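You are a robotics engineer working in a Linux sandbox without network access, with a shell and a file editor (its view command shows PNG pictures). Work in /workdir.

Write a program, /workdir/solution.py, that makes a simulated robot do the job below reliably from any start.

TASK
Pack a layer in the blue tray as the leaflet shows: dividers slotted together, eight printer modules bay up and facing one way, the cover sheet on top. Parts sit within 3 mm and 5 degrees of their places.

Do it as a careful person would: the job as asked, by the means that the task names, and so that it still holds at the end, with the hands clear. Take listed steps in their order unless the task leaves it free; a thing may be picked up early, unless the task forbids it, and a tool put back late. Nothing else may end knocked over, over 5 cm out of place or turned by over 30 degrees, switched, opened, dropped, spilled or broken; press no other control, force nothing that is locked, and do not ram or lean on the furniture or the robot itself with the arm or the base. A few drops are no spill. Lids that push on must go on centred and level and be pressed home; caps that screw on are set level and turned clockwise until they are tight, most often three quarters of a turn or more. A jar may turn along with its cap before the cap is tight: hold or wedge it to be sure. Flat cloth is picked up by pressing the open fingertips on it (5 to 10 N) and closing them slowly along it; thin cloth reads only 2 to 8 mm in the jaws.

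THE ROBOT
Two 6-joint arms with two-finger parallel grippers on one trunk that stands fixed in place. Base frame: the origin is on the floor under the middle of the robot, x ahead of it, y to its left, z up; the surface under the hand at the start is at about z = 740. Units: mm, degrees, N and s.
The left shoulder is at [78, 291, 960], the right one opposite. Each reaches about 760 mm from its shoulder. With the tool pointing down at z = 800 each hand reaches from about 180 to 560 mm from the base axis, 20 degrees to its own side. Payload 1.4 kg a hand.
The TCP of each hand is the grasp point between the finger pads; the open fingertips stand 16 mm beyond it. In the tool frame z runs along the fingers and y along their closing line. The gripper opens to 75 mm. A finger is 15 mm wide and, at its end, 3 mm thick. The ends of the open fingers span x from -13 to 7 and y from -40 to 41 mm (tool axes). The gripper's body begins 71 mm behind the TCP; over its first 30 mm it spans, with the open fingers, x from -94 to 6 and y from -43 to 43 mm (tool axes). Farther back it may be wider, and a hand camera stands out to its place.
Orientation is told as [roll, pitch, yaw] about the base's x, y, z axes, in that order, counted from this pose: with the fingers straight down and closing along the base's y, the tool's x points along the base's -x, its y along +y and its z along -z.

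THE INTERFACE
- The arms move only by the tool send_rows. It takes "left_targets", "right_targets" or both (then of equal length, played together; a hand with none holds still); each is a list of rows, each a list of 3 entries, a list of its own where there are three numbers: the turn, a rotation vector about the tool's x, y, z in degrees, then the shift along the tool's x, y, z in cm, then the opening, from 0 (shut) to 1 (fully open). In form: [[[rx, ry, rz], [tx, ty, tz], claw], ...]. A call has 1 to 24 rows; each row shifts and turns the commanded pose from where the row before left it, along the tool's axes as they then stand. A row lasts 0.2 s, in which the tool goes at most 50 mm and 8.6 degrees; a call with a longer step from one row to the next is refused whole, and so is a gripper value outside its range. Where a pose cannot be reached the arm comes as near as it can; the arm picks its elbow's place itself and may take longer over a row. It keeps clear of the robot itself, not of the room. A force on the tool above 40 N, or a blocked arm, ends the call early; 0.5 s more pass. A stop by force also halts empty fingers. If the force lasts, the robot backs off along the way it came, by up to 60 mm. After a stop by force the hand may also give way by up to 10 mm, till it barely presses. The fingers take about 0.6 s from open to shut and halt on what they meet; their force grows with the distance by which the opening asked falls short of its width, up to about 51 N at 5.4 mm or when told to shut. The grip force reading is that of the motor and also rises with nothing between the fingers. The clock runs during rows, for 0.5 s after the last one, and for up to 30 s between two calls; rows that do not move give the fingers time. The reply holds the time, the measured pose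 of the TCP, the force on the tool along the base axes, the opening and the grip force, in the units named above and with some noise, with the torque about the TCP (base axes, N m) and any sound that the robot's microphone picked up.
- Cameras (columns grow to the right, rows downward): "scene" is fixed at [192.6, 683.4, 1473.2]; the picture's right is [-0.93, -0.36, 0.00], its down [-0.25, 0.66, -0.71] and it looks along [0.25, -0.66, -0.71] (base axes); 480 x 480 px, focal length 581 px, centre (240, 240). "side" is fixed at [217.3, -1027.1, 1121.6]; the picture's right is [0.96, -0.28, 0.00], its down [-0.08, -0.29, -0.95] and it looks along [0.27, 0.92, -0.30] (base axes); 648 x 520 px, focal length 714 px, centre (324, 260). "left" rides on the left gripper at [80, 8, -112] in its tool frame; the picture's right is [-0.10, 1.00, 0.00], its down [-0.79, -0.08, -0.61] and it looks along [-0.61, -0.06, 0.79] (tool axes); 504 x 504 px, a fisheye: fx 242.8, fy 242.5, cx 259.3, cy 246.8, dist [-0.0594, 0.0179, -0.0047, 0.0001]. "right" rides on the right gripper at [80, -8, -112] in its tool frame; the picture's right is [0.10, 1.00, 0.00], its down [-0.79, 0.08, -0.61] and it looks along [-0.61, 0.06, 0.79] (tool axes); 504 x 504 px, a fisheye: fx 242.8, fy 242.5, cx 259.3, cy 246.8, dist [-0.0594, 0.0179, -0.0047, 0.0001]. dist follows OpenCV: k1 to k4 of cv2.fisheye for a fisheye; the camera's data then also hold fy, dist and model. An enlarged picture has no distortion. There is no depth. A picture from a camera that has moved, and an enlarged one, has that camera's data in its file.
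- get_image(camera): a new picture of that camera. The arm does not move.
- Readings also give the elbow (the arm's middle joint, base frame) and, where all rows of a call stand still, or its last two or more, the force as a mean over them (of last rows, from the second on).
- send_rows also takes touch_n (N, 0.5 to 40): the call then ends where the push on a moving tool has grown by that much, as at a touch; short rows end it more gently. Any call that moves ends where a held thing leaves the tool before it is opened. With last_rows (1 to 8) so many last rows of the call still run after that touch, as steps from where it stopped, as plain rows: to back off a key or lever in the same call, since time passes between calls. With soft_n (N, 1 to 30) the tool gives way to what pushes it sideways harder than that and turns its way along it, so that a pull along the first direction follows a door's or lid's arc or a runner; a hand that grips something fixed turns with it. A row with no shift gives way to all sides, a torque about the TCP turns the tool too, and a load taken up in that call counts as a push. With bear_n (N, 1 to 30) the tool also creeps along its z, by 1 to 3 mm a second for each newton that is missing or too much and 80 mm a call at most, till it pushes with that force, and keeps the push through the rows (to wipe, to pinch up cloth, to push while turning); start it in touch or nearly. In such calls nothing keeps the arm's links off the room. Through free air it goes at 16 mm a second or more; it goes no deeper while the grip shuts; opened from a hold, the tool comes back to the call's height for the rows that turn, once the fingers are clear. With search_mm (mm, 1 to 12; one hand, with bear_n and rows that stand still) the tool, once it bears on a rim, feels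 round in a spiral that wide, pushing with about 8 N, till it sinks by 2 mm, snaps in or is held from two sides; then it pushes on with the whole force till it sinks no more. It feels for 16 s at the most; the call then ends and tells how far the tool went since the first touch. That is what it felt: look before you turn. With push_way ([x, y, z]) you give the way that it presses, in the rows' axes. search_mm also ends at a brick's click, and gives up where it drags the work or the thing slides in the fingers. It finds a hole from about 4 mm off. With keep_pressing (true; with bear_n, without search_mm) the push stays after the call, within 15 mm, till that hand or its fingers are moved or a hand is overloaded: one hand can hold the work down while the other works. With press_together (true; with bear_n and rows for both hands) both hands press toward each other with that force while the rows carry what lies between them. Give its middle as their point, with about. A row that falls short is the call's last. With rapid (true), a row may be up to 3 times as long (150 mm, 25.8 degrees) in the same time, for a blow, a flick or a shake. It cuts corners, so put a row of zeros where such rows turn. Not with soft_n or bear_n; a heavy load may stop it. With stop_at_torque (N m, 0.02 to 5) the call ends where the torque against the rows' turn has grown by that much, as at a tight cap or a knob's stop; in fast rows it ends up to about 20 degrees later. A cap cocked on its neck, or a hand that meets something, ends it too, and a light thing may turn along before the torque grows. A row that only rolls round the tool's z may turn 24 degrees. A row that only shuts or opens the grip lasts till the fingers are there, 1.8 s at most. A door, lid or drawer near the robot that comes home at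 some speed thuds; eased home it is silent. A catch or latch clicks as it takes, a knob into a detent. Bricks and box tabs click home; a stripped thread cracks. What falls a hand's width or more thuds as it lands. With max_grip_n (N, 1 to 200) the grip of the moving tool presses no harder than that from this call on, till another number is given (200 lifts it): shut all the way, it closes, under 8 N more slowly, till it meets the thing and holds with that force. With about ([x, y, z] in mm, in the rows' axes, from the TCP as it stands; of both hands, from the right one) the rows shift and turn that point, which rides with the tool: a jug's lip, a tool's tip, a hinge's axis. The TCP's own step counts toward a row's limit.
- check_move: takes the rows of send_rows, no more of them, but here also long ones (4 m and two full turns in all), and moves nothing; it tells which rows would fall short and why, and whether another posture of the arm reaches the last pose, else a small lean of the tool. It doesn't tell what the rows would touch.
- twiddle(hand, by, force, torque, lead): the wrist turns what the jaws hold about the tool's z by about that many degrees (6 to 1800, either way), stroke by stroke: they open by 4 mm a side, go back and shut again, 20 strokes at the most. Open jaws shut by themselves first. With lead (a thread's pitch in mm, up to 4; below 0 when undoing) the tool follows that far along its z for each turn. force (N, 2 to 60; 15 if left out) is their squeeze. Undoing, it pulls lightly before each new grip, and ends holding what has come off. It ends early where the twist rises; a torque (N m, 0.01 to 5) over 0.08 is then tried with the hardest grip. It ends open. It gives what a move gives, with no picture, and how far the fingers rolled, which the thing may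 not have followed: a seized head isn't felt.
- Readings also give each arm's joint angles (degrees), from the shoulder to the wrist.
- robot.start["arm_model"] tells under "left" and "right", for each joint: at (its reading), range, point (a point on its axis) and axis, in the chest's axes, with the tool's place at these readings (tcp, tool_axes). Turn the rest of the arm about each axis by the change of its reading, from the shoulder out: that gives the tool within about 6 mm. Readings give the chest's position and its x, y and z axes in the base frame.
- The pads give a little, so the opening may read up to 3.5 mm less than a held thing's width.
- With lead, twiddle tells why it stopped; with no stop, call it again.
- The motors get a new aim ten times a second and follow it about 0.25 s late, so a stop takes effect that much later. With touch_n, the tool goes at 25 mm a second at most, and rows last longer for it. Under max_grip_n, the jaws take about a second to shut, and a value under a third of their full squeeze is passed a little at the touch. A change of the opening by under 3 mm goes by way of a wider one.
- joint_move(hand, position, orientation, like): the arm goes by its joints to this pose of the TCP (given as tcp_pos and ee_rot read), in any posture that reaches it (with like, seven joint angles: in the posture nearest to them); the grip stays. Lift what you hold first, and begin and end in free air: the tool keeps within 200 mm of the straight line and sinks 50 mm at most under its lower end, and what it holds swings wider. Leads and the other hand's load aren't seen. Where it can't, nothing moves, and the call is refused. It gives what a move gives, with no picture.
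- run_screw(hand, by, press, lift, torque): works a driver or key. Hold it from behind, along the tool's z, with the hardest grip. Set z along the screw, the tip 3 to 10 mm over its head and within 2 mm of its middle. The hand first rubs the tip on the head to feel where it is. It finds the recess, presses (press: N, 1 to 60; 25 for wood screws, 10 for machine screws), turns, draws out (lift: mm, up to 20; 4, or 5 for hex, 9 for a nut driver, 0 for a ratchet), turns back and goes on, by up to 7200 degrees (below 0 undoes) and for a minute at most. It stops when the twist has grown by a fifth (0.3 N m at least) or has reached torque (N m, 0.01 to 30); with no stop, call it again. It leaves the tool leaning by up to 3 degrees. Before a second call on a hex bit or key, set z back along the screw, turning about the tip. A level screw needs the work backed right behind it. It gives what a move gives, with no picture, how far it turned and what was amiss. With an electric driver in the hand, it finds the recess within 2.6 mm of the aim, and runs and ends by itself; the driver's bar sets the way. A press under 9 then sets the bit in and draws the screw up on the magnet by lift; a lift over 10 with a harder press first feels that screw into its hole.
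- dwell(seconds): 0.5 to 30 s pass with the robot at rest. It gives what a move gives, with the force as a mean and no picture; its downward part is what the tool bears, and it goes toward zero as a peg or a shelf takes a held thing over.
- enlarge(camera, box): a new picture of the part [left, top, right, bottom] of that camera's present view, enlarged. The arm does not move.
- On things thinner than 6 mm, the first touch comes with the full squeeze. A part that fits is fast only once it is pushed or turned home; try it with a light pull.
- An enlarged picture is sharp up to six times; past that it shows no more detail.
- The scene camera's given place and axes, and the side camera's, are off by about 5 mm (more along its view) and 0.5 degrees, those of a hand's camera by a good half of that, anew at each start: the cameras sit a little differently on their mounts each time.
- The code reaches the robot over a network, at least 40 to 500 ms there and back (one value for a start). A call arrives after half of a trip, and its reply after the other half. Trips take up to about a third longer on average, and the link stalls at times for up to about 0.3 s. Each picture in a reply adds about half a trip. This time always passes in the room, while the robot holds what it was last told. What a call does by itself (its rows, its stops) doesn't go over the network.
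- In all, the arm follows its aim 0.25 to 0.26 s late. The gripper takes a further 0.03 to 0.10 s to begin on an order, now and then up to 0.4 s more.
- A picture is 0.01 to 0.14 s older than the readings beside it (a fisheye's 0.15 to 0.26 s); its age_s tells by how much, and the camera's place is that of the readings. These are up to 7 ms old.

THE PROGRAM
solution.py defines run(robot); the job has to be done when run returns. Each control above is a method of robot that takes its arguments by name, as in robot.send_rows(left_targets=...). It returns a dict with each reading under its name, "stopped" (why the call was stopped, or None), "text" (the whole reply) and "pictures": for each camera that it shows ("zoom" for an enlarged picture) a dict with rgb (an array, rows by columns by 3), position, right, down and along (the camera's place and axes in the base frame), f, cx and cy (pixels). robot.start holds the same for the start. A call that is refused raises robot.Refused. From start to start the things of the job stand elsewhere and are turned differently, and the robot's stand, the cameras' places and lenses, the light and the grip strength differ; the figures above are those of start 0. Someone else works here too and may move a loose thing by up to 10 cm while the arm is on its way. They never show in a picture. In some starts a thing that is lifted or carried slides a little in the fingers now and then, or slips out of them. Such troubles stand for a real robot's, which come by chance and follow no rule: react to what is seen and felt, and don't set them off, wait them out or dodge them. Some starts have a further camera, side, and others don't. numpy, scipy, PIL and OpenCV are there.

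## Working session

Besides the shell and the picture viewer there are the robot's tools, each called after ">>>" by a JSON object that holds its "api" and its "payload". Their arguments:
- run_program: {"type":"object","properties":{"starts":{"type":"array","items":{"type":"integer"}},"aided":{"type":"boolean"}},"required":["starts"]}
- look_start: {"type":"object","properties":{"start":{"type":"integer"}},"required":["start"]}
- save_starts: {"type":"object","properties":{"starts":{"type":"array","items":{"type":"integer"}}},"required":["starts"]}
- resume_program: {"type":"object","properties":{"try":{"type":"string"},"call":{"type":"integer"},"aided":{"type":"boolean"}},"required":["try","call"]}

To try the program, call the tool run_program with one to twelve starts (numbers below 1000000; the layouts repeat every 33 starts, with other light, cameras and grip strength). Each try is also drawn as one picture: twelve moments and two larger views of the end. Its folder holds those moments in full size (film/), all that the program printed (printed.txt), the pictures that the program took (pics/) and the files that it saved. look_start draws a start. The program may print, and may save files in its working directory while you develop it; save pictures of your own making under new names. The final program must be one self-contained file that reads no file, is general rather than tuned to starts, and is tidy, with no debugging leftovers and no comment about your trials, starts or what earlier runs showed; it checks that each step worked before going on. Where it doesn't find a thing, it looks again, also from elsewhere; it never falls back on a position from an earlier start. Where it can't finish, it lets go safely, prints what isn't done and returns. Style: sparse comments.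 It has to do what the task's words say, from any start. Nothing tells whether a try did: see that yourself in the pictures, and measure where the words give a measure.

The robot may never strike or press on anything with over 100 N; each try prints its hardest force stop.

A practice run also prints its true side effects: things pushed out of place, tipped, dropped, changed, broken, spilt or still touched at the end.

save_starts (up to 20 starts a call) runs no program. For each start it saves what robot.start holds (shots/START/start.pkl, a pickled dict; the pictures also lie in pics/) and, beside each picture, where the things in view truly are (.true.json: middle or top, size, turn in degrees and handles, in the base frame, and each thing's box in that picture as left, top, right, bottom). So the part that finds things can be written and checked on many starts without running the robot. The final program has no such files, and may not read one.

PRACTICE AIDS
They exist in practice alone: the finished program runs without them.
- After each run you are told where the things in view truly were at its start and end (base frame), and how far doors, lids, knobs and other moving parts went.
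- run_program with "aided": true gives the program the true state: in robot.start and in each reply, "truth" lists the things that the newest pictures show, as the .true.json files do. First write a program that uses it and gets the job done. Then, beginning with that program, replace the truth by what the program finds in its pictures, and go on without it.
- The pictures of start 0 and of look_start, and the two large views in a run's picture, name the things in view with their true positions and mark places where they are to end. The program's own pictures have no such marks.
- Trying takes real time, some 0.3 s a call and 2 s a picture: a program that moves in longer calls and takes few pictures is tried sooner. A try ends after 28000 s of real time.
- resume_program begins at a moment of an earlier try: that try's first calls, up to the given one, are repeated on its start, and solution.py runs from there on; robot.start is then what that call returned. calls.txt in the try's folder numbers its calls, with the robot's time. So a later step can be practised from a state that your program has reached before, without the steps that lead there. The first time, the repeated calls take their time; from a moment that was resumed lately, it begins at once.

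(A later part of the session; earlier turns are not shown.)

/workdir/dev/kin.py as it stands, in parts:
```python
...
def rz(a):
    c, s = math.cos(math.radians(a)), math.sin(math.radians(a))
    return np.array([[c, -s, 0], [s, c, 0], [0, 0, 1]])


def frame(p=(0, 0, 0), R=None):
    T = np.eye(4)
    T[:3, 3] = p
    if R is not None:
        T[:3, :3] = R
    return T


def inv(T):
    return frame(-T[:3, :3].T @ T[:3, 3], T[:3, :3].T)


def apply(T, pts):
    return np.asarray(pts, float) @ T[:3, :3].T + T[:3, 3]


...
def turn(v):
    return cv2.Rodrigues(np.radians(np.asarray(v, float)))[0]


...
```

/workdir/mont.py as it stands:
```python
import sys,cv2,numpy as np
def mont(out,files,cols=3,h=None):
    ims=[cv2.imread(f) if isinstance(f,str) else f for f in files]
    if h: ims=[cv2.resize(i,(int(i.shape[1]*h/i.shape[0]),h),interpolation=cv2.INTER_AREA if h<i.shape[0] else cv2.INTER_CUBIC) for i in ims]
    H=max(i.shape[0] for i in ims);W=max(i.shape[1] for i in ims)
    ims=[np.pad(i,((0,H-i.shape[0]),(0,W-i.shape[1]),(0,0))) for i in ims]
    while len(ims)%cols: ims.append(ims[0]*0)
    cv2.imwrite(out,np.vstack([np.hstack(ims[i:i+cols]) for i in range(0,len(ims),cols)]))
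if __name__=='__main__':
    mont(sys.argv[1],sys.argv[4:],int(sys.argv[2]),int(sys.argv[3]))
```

View /workdir/m.png

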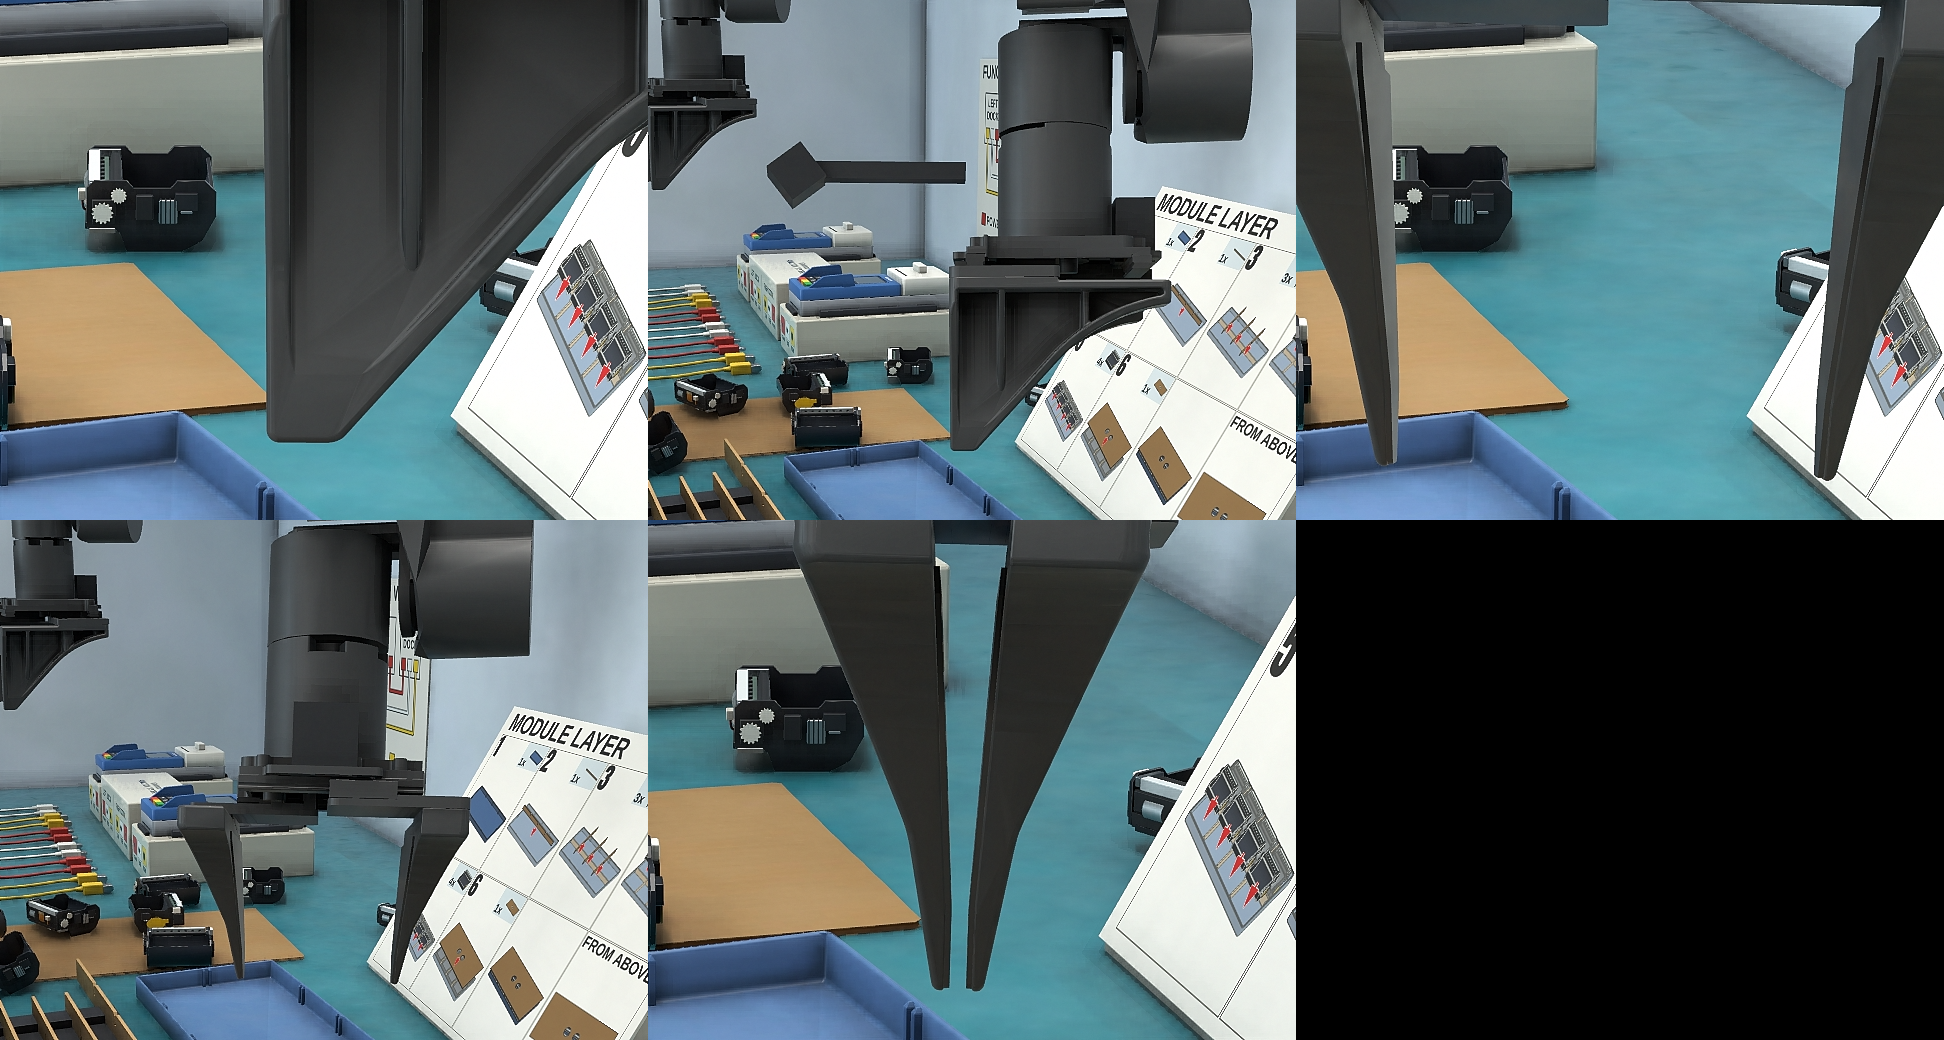

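View /workdir/m2.png

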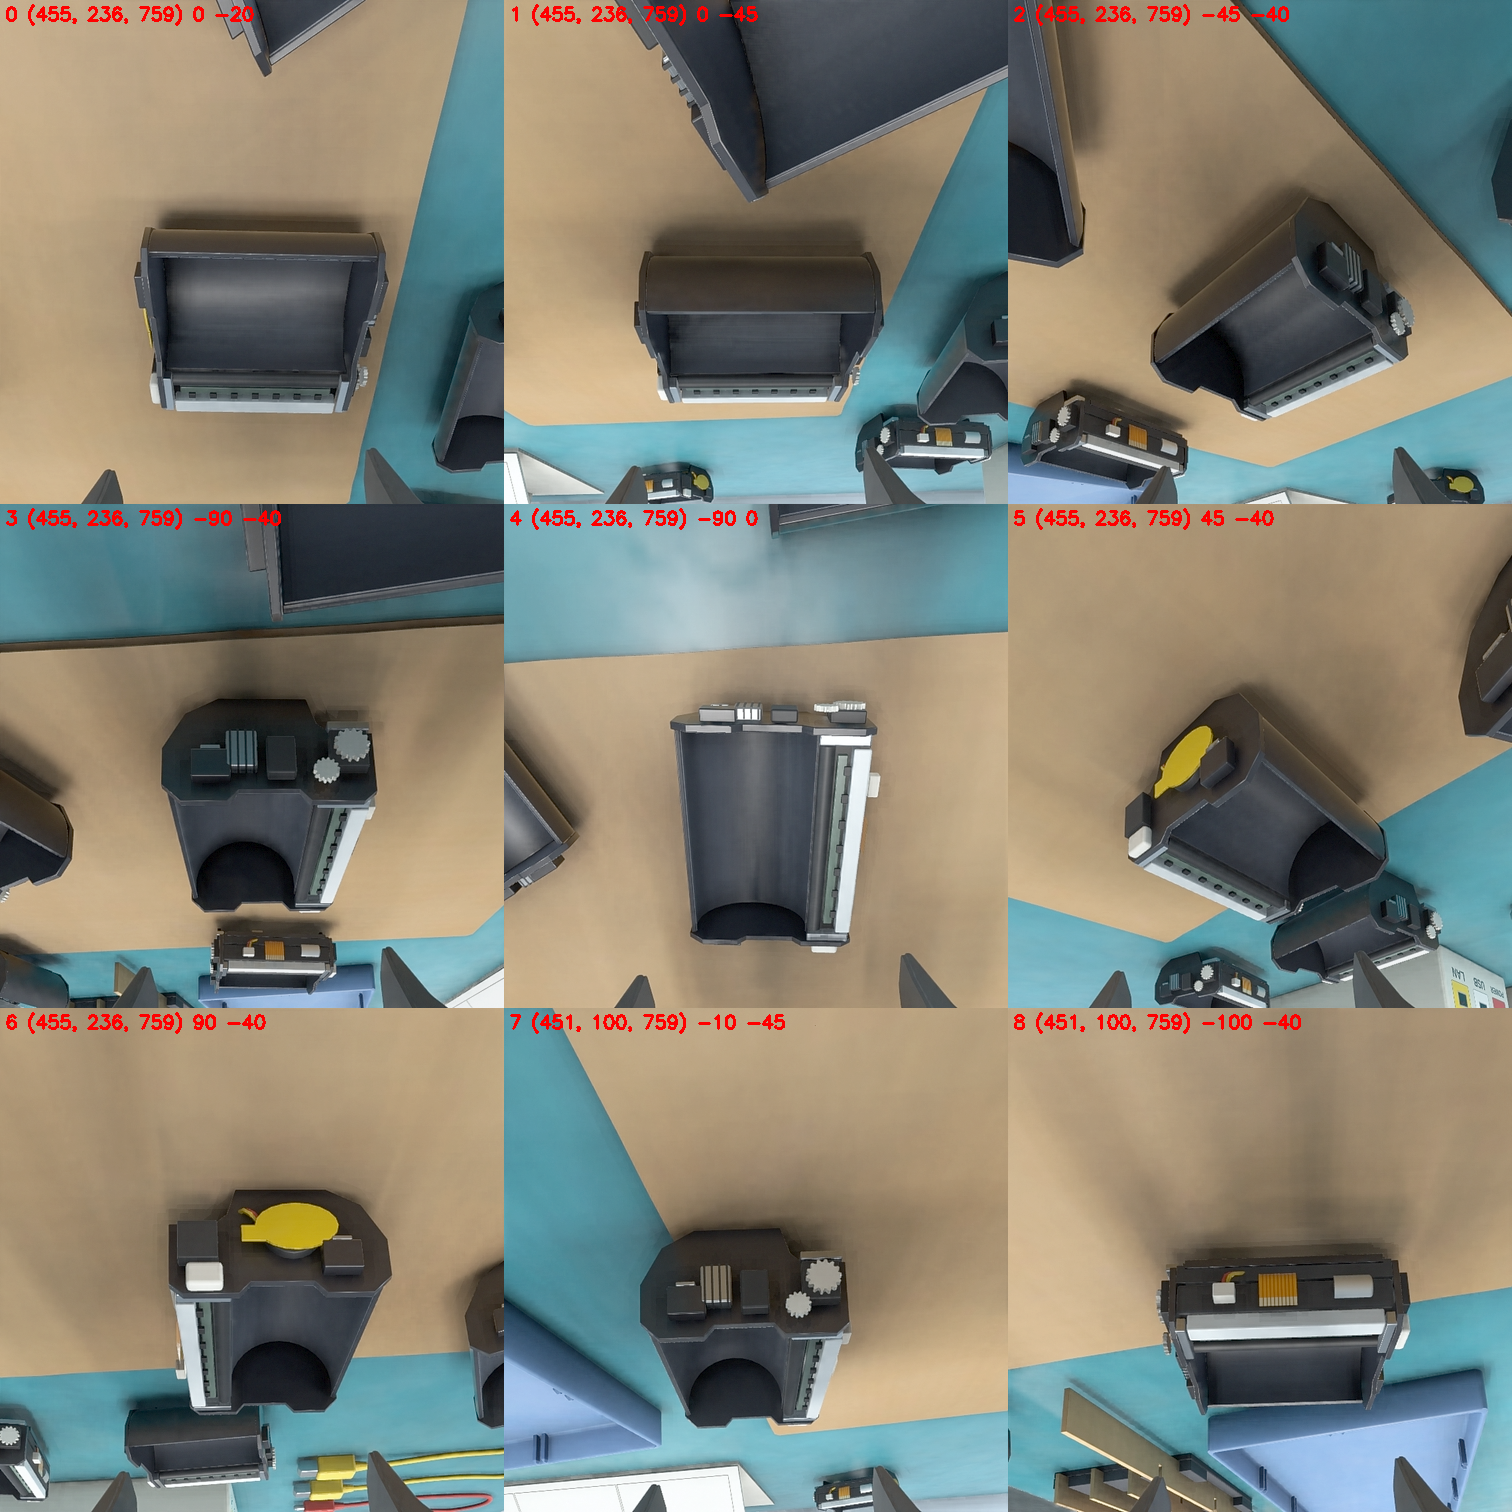

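View /workdir/m3.png

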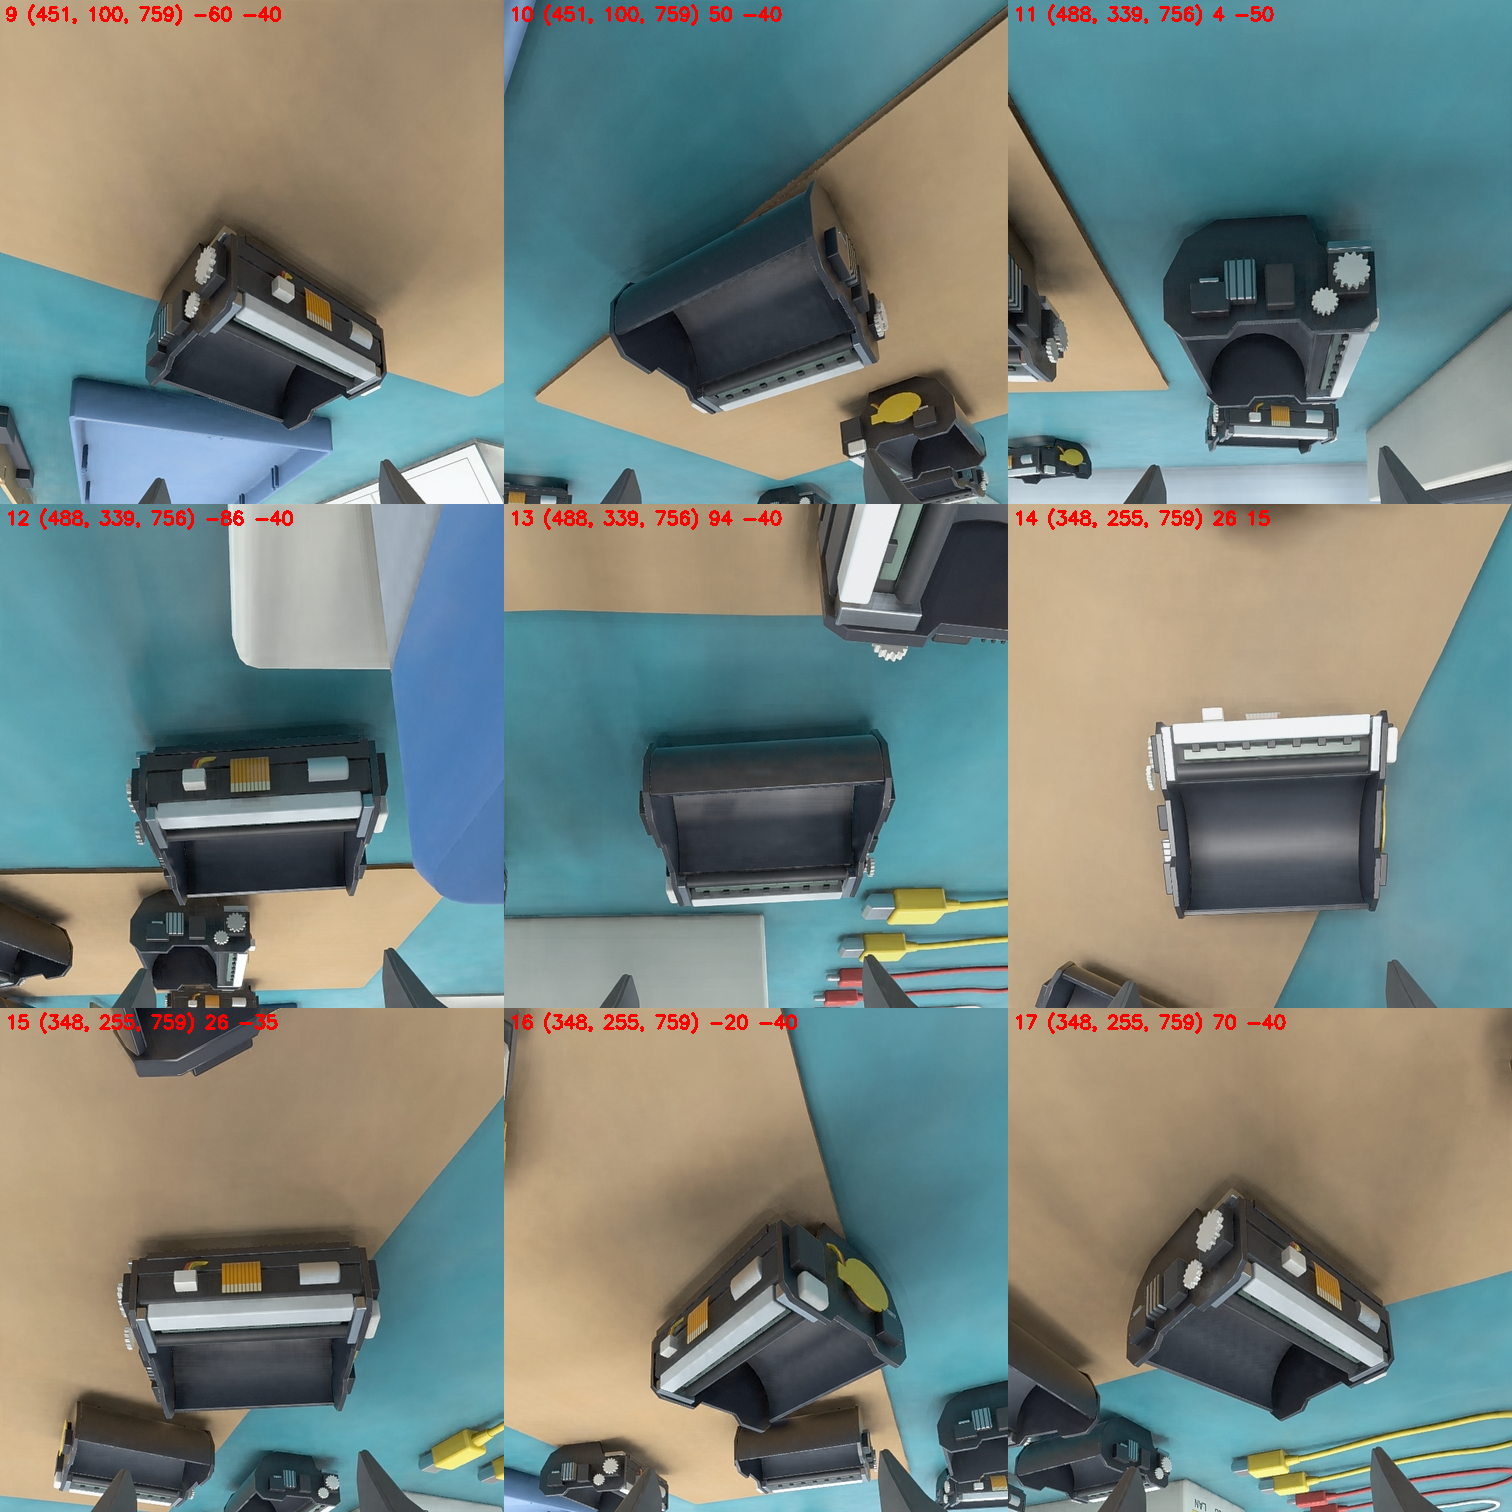

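```bash
cd /workdir; cat > dev/t.py <<'E'
import sys;sys.path.insert(0,'.')
import pickle,cv2,numpy as np
from mont import mont
L=[e for e in pickle.load(open('runs/007_start0/left_log.pkl','rb'))[0] if e['box'] is not None]
ims=[]
for i,(u0,v0) in {3:(140,170),6:(150,160),4:(140,180),14:(130,180)}.items():
    im=(255*(L[i]['pic']['rgb'][v0:v0+280,u0:u0+280,::-1]/255.)**0.55).astype(np.uint8)
    im=cv2.resize(im,None,fx=3,fy=3,interpolation=cv2.INTER_CUBIC)
    ims.append(im)
mont('m.png',ims,2)
E
python3 dev/t.py
```

```text
(no output)
```

View /workdir/m.png

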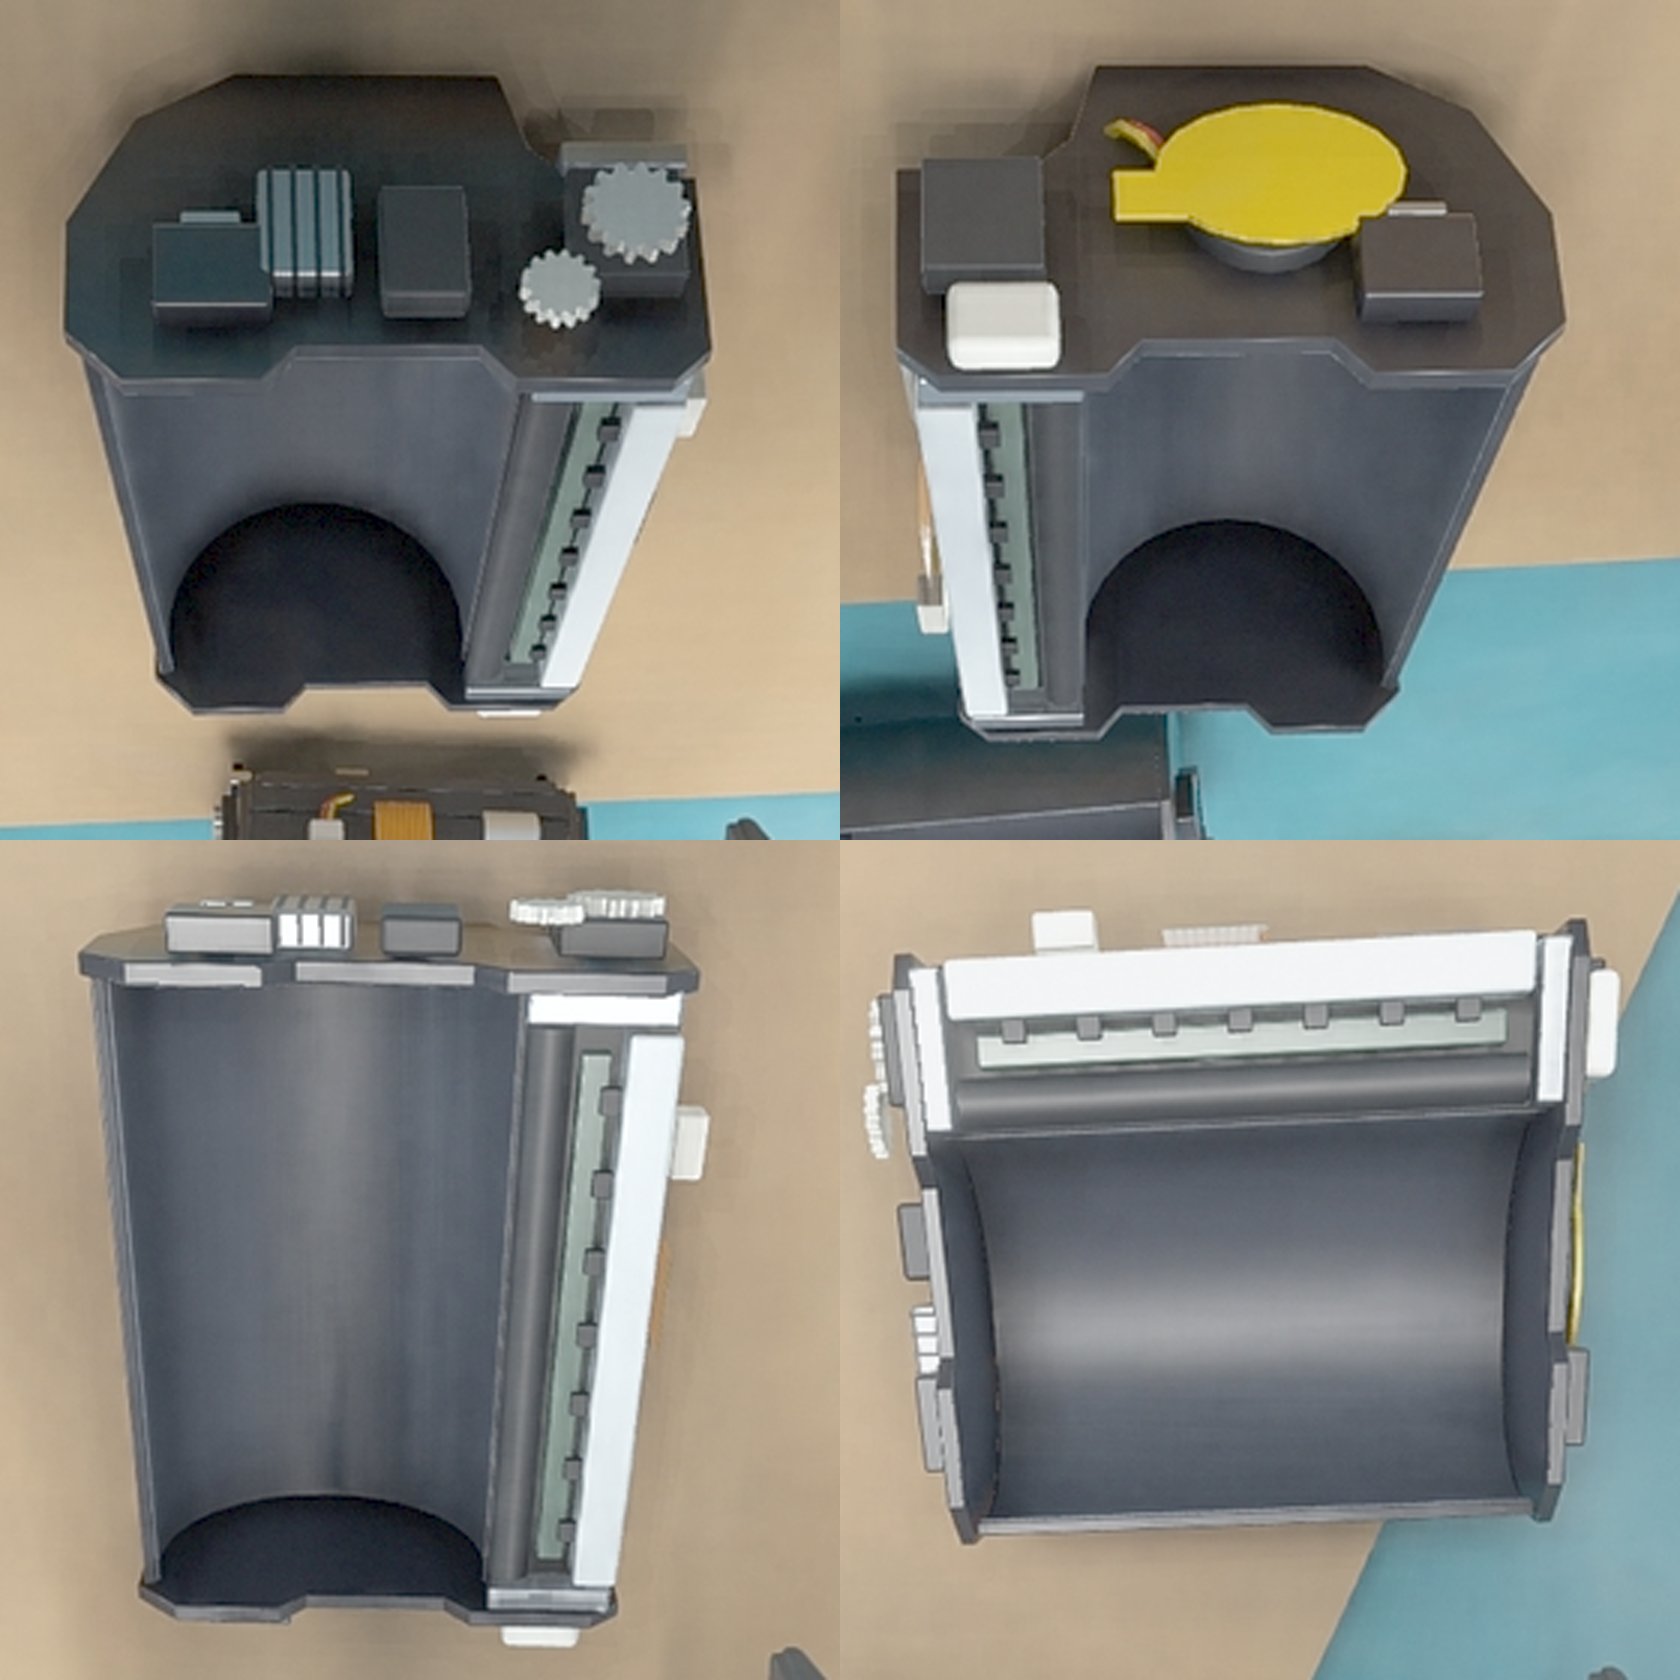

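```bash
cd /workdir; cat > dev/ba_mod.py <<'E'
import sys;sys.path.insert(0,'dev')
from kin import *
import pickle
from scipy.optimize import least_squares
np.set_printoptions(precision=2,suppress=True,linewidth=160)
L=[e for e in pickle.load(open('runs/007_start0/left_log.pkl','rb'))[0] if e['box'] is not None]
off={3:(140,170,0,0),6:(150,160,840,0),4:(140,180,0,840),14:(130,180,840,840)}
obs={3:{'-':dict(A=(497,77),B=(237,75),C=(135,120),D=(67,222),E=(66,332),F=(118,378),G=(265,378),H=(295,345),I=(487,345),J=(517,377),K=(672,376),L=(711,342),M=(700,178),N=(525,150)),
 '+':dict(F=(196,714),G=(287,713),H=(303,694),I=(427,692),J=(447,711),K=(555,710),L=(578,689),E=(156,676),i=(542,686),o=(578,686))},
6:{'+':dict(A=(1096,67),B=(1365,66),C=(1471,110),D=(1551,212),E=(1565,319),F=(1520,369),G=(1372,371),H=(1335,338),I=(1141,338),J=(1110,371),K=(935,372),L=(897,343),M=(896,171),N=(1070,143),i=(976,408),o=(917,407)),
 '-':dict(F=(1366,730),G=(1273,732),H=(1251,713),I=(1120,714),J=(1100,737),K=(988,739),L=(958,712),E=(1399,689),i=(1007,713),o=(972,713))},
4:{'-':dict(E=(80,955),F=(125,963),G=(262,966),H=(297,962),I=(473,966),J=(508,972),K=(665,975),L=(697,972),i=(630,1037),o=(683,1038)),
 '+':dict(i=(576,1585),o=(614,1586),F=(177,1619),G=(288,1621),H=(305,1606),I=(447,1610),J=(470,1622),K=(595,1625),L=(617,1612),E=(140,1590))},
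14:{'-':dict(o=(944,964),i=(950,1020),L=(895,957),E=(962,1542),F=(948,1500),G=(936,1360)),'+':dict(o=(1535,931),i=(1535,989),L=(1587,920),E=(1553,1520),F=(1565,1480),G=(1568,1345))}}
init=dict(A=(12,-16),B=(-14,-16),C=(-24,-11),D=(-29,-1),E=(-29,11),F=(-24,16),G=(-11,16),H=(-8,13),I=(8,13),J=(11,16),K=(25,16),L=(28,13),M=(28,-4),N=(14,-8),i=(21,17),o=(27,17))
names=list(init)
mods={3:(455,236,759,-94),6:(455,236,759,-94),4:(455,236,759,-94),14:(348,255,759,116)}
T0={}
for v in obs:
    p=L[v]['pic'];C=frame(p['position'],np.c_[p['right'],p['down'],p['along']]);m=mods[v]
    T0[v]=inv(C)@frame(m[:3],rz(m[3]))
def px(v,uv):
    u0,v0,a,b=off[v];return np.array([(uv[0]-a+.5)/3-.5+u0,(uv[1]-b+.5)/3-.5+v0])
def unpack(x):
    Ts={v:T0[v]@frame(x[6*i:6*i+3],turn(x[6*i+3:6*i+6])) for i,v in enumerate(obs)}
    return Ts,x[24],x[25],{n:x[26+2*i:28+2*i] for i,n in enumerate(names)}
def res(x):
    Ts,a,w,P=unpack(x);r=[]
    for v in obs:
        p=L[v]['pic']
        for sg in obs[v]:
            for n,uv in obs[v][sg].items():
                X=apply(Ts[v],[(1 if sg=='+' else -1)*(w if n.islower() else a),*P[n]])
                r+=list(p['f']*X[:2]/X[2]+[p['cx']-.5,p['cy']-.5]-px(v,uv))
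    r+=[10*(P['A'][1]+16),10*(P['B'][1]+16),10*(P['F'][1]-P['K'][1]),10*(P['E'][0]+30),10*(a-32)]
    return np.array(r)
x=np.r_[np.zeros(24),32,28,np.ravel([init[n] for n in names])]
s=least_squares(res,x,loss='soft_l1');Ts,a,w,P=unpack(s.x)
print(np.std(s.fun),a,w,{n:P[n].round(1).tolist() for n in P})
for i,v in enumerate(obs): print(v,s.x[6*i:6*i+6],np.linalg.norm(Ts[v][:3,3]),np.linalg.norm(T0[v][:3,3]))
pickle.dump(Ts,open('dev/modposes.pkl','wb'))
def hit(v,uv,axis,val):
    p=L[v]['pic'];u=px(v,uv);d=np.r_[(u-[p['cx']-.5,p['cy']-.5])/p['f'],1];Ti=inv(Ts[v]);d=Ti[:3,:3]@d;o=Ti[:3,3]
    return o+d*(val-o[axis])/d[axis]
def tri(*vs):
    A=np.zeros((3,3));b=np.zeros(3)
    for v,uv in vs:
        p=L[v]['pic'];u=px(v,uv);d=np.r_[(u-[p['cx']-.5,p['cy']-.5])/p['f'],1];Ti=inv(Ts[v]);d=Ti[:3,:3]@d;d/=np.linalg.norm(d);M=np.eye(3)-np.outer(d,d);A+=M;b+=M@Ti[:3,3]
    return np.linalg.solve(A,b)
print('-x blockA top',tri((3,(153,302)),(4,(166,922)),(14,(926,1468))),tri((3,(270,302)),(4,(270,924)),(14,(917,1378))))
print('-x blockB top',tri((3,(382,291)),(4,(382,920)),(14,(904,1277))),tri((3,(470,291)),(4,(460,921)),(14,(899,1206))))
print('-x fins top',tri((3,(262,273)),(4,(280,912))),tri((3,(352,273)),(4,(352,914))))
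print('-x blockC',tri((3,(686,262)),(4,(668,926))))
print('gear small',tri((3,(560,286)),(4,(547,905))),'gear big',tri((3,(636,208)),(4,(620,897))))
print('lever',tri((6,(948,340)),(14,(1618,972))),tri((6,(1060,340)),(14,(1615,1073))),tri((6,(950,366)),(4,(577,1628))))
print('+x blockA',tri((6,(1362,293)),(14,(1588,1350))),tri((6,(1481,292)),(14,(1585,1442))))
print('conn',tri((4,(708,1108)),(14,(1032,913))),tri((4,(704,1178)),(14,(1094,911))))
print('green',tri((4,(583,1055)),(14,(980,1067))),tri((4,(537,1556)),(14,(1505,1043)),(3,(506,660))),tri((4,(611,1056)),(14,(978,1038))))
print('cap',tri((4,(529,1022)),(14,(950,1129))),tri((4,(680,1024)),(14,(938,967))),tri((4,(529,996)),(14,(928,1130))),tri((14,(1539,1100)),(3,(467,692))))
print('lip',tri((4,(93,980)),(14,(980,1533)),(3,(85,368))))
for n,v,x,pts in(('A-',3,-34.5,[(153,224),(270,302)]),('B-',3,-34.5,[(380,187),(470,291)]),('fin',3,-35,[(258,170),(352,273)]),('C-',3,-34.5,[(566,170),(686,262)]),('gs',3,-35.5,[(560,286),(600,286)]),('gb',3,-35.5,[(636,208),(690,208)]),('A+',6,34.5,[(1360,215),(1481,292)]),('C+',6,34.5,[(922,158),(1043,266)]),('lev',6,35.5,[(948,283),(1060,345)]),('yel',6,35,[(1280,170),(1406,170),(1280,103),(1113,171),(1113,219)])):
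    print(n,[hit(v,p,0,x)[1:].round(1).tolist() for p in pts])
E
python3 dev/ba_mod.py
```

```text
0.8517861951791673 31.99999584584012 27.19188342979796 {'A': [7.8, -16.0], 'B': [-15.2, -16.0], 'C': [-24.1, -11.3], 'D': [-29.8, -0.8], 'E': [-30.0, 9.5], 'F': [-25.3, 14.4], 'G': [-13.2, 14.5], 'H': [-10.8, 11.4], 'I': [5.2, 11.4], 'J': [7.8, 14.4], 'K': [21.6, 14.4], 'L': [24.7, 11.3], 'M': [24.9, -5.3], 'N': [10.1, -8.1], 'i': [19.0, 13.7], 'o': [23.6, 13.6]}
3 [-3.12  4.67  3.01  2.13  0.26 -2.11] 159.88402046429397 163.98574712802167
6 [ 5.68 -3.09  3.35 -1.17  0.32 -2.41] 159.6330752141599 166.06465193347108
4 [ 3.44  5.45  4.69  1.52  0.52 -2.76] 171.32204215466342 174.83444765141996
14 [ 4.59  1.69  2.64 -2.33 -0.45 -3.1 ] 172.46586036895397 175.19201170839528
-x blockA top [-34.84 -22.16   9.62] [-34.81 -12.88   9.63]
-x blockB top [-35.18  -3.27   8.91] [-35.07   3.66   8.78]
-x fins top [-35.19 -12.76   7.01] [-35.18  -5.86   7.09]
-x blockC [-34.56  22.35   5.53]
gear small [-36.4   11.11   9.44] gear big [-36.26  18.13   1.77]
lever [34.9  20.15 13.66] [35.07 11.66 13.94] [32.51 20.22 14.05]
+x blockA [ 34.74 -12.75   9.5 ] [ 34.93 -22.05   9.68]
conn [-19.81  28.46   5.82] [-13.73  28.56   6.46]
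green [-25.18  15.19  11.4 ] [25.22 14.84 10.88] [-25.14  17.7   11.34]
cap [-28.17   9.83  13.96] [-28.07  23.4   12.91] [-30.23   9.72  14.39] [28.13  9.72 13.71]
lip [-29.86 -28.74  11.53]
A- [[-22.2, 1.7], [-12.6, 9.2]]
B- [[-3.2, -2.0], [3.9, 8.3]]
fin [[-13.4, -3.2], [-5.8, 6.9]]
C- [[12.7, -3.7], [22.3, 5.5]]
gs [[11.3, 8.7], [14.6, 8.7]]
gb [[18.2, 1.1], [22.7, 1.1]]
A+ [[-13.0, 1.8], [-22.2, 9.3]]
C+ [[22.4, -4.0], [12.8, 6.5]]
lev [[20.3, 9.0], [11.7, 14.8]]
yel [[-6.6, -2.1], [-17.0, -2.1], [-7.0, -8.8], [7.0, -2.1], [7.1, 2.6]]
```

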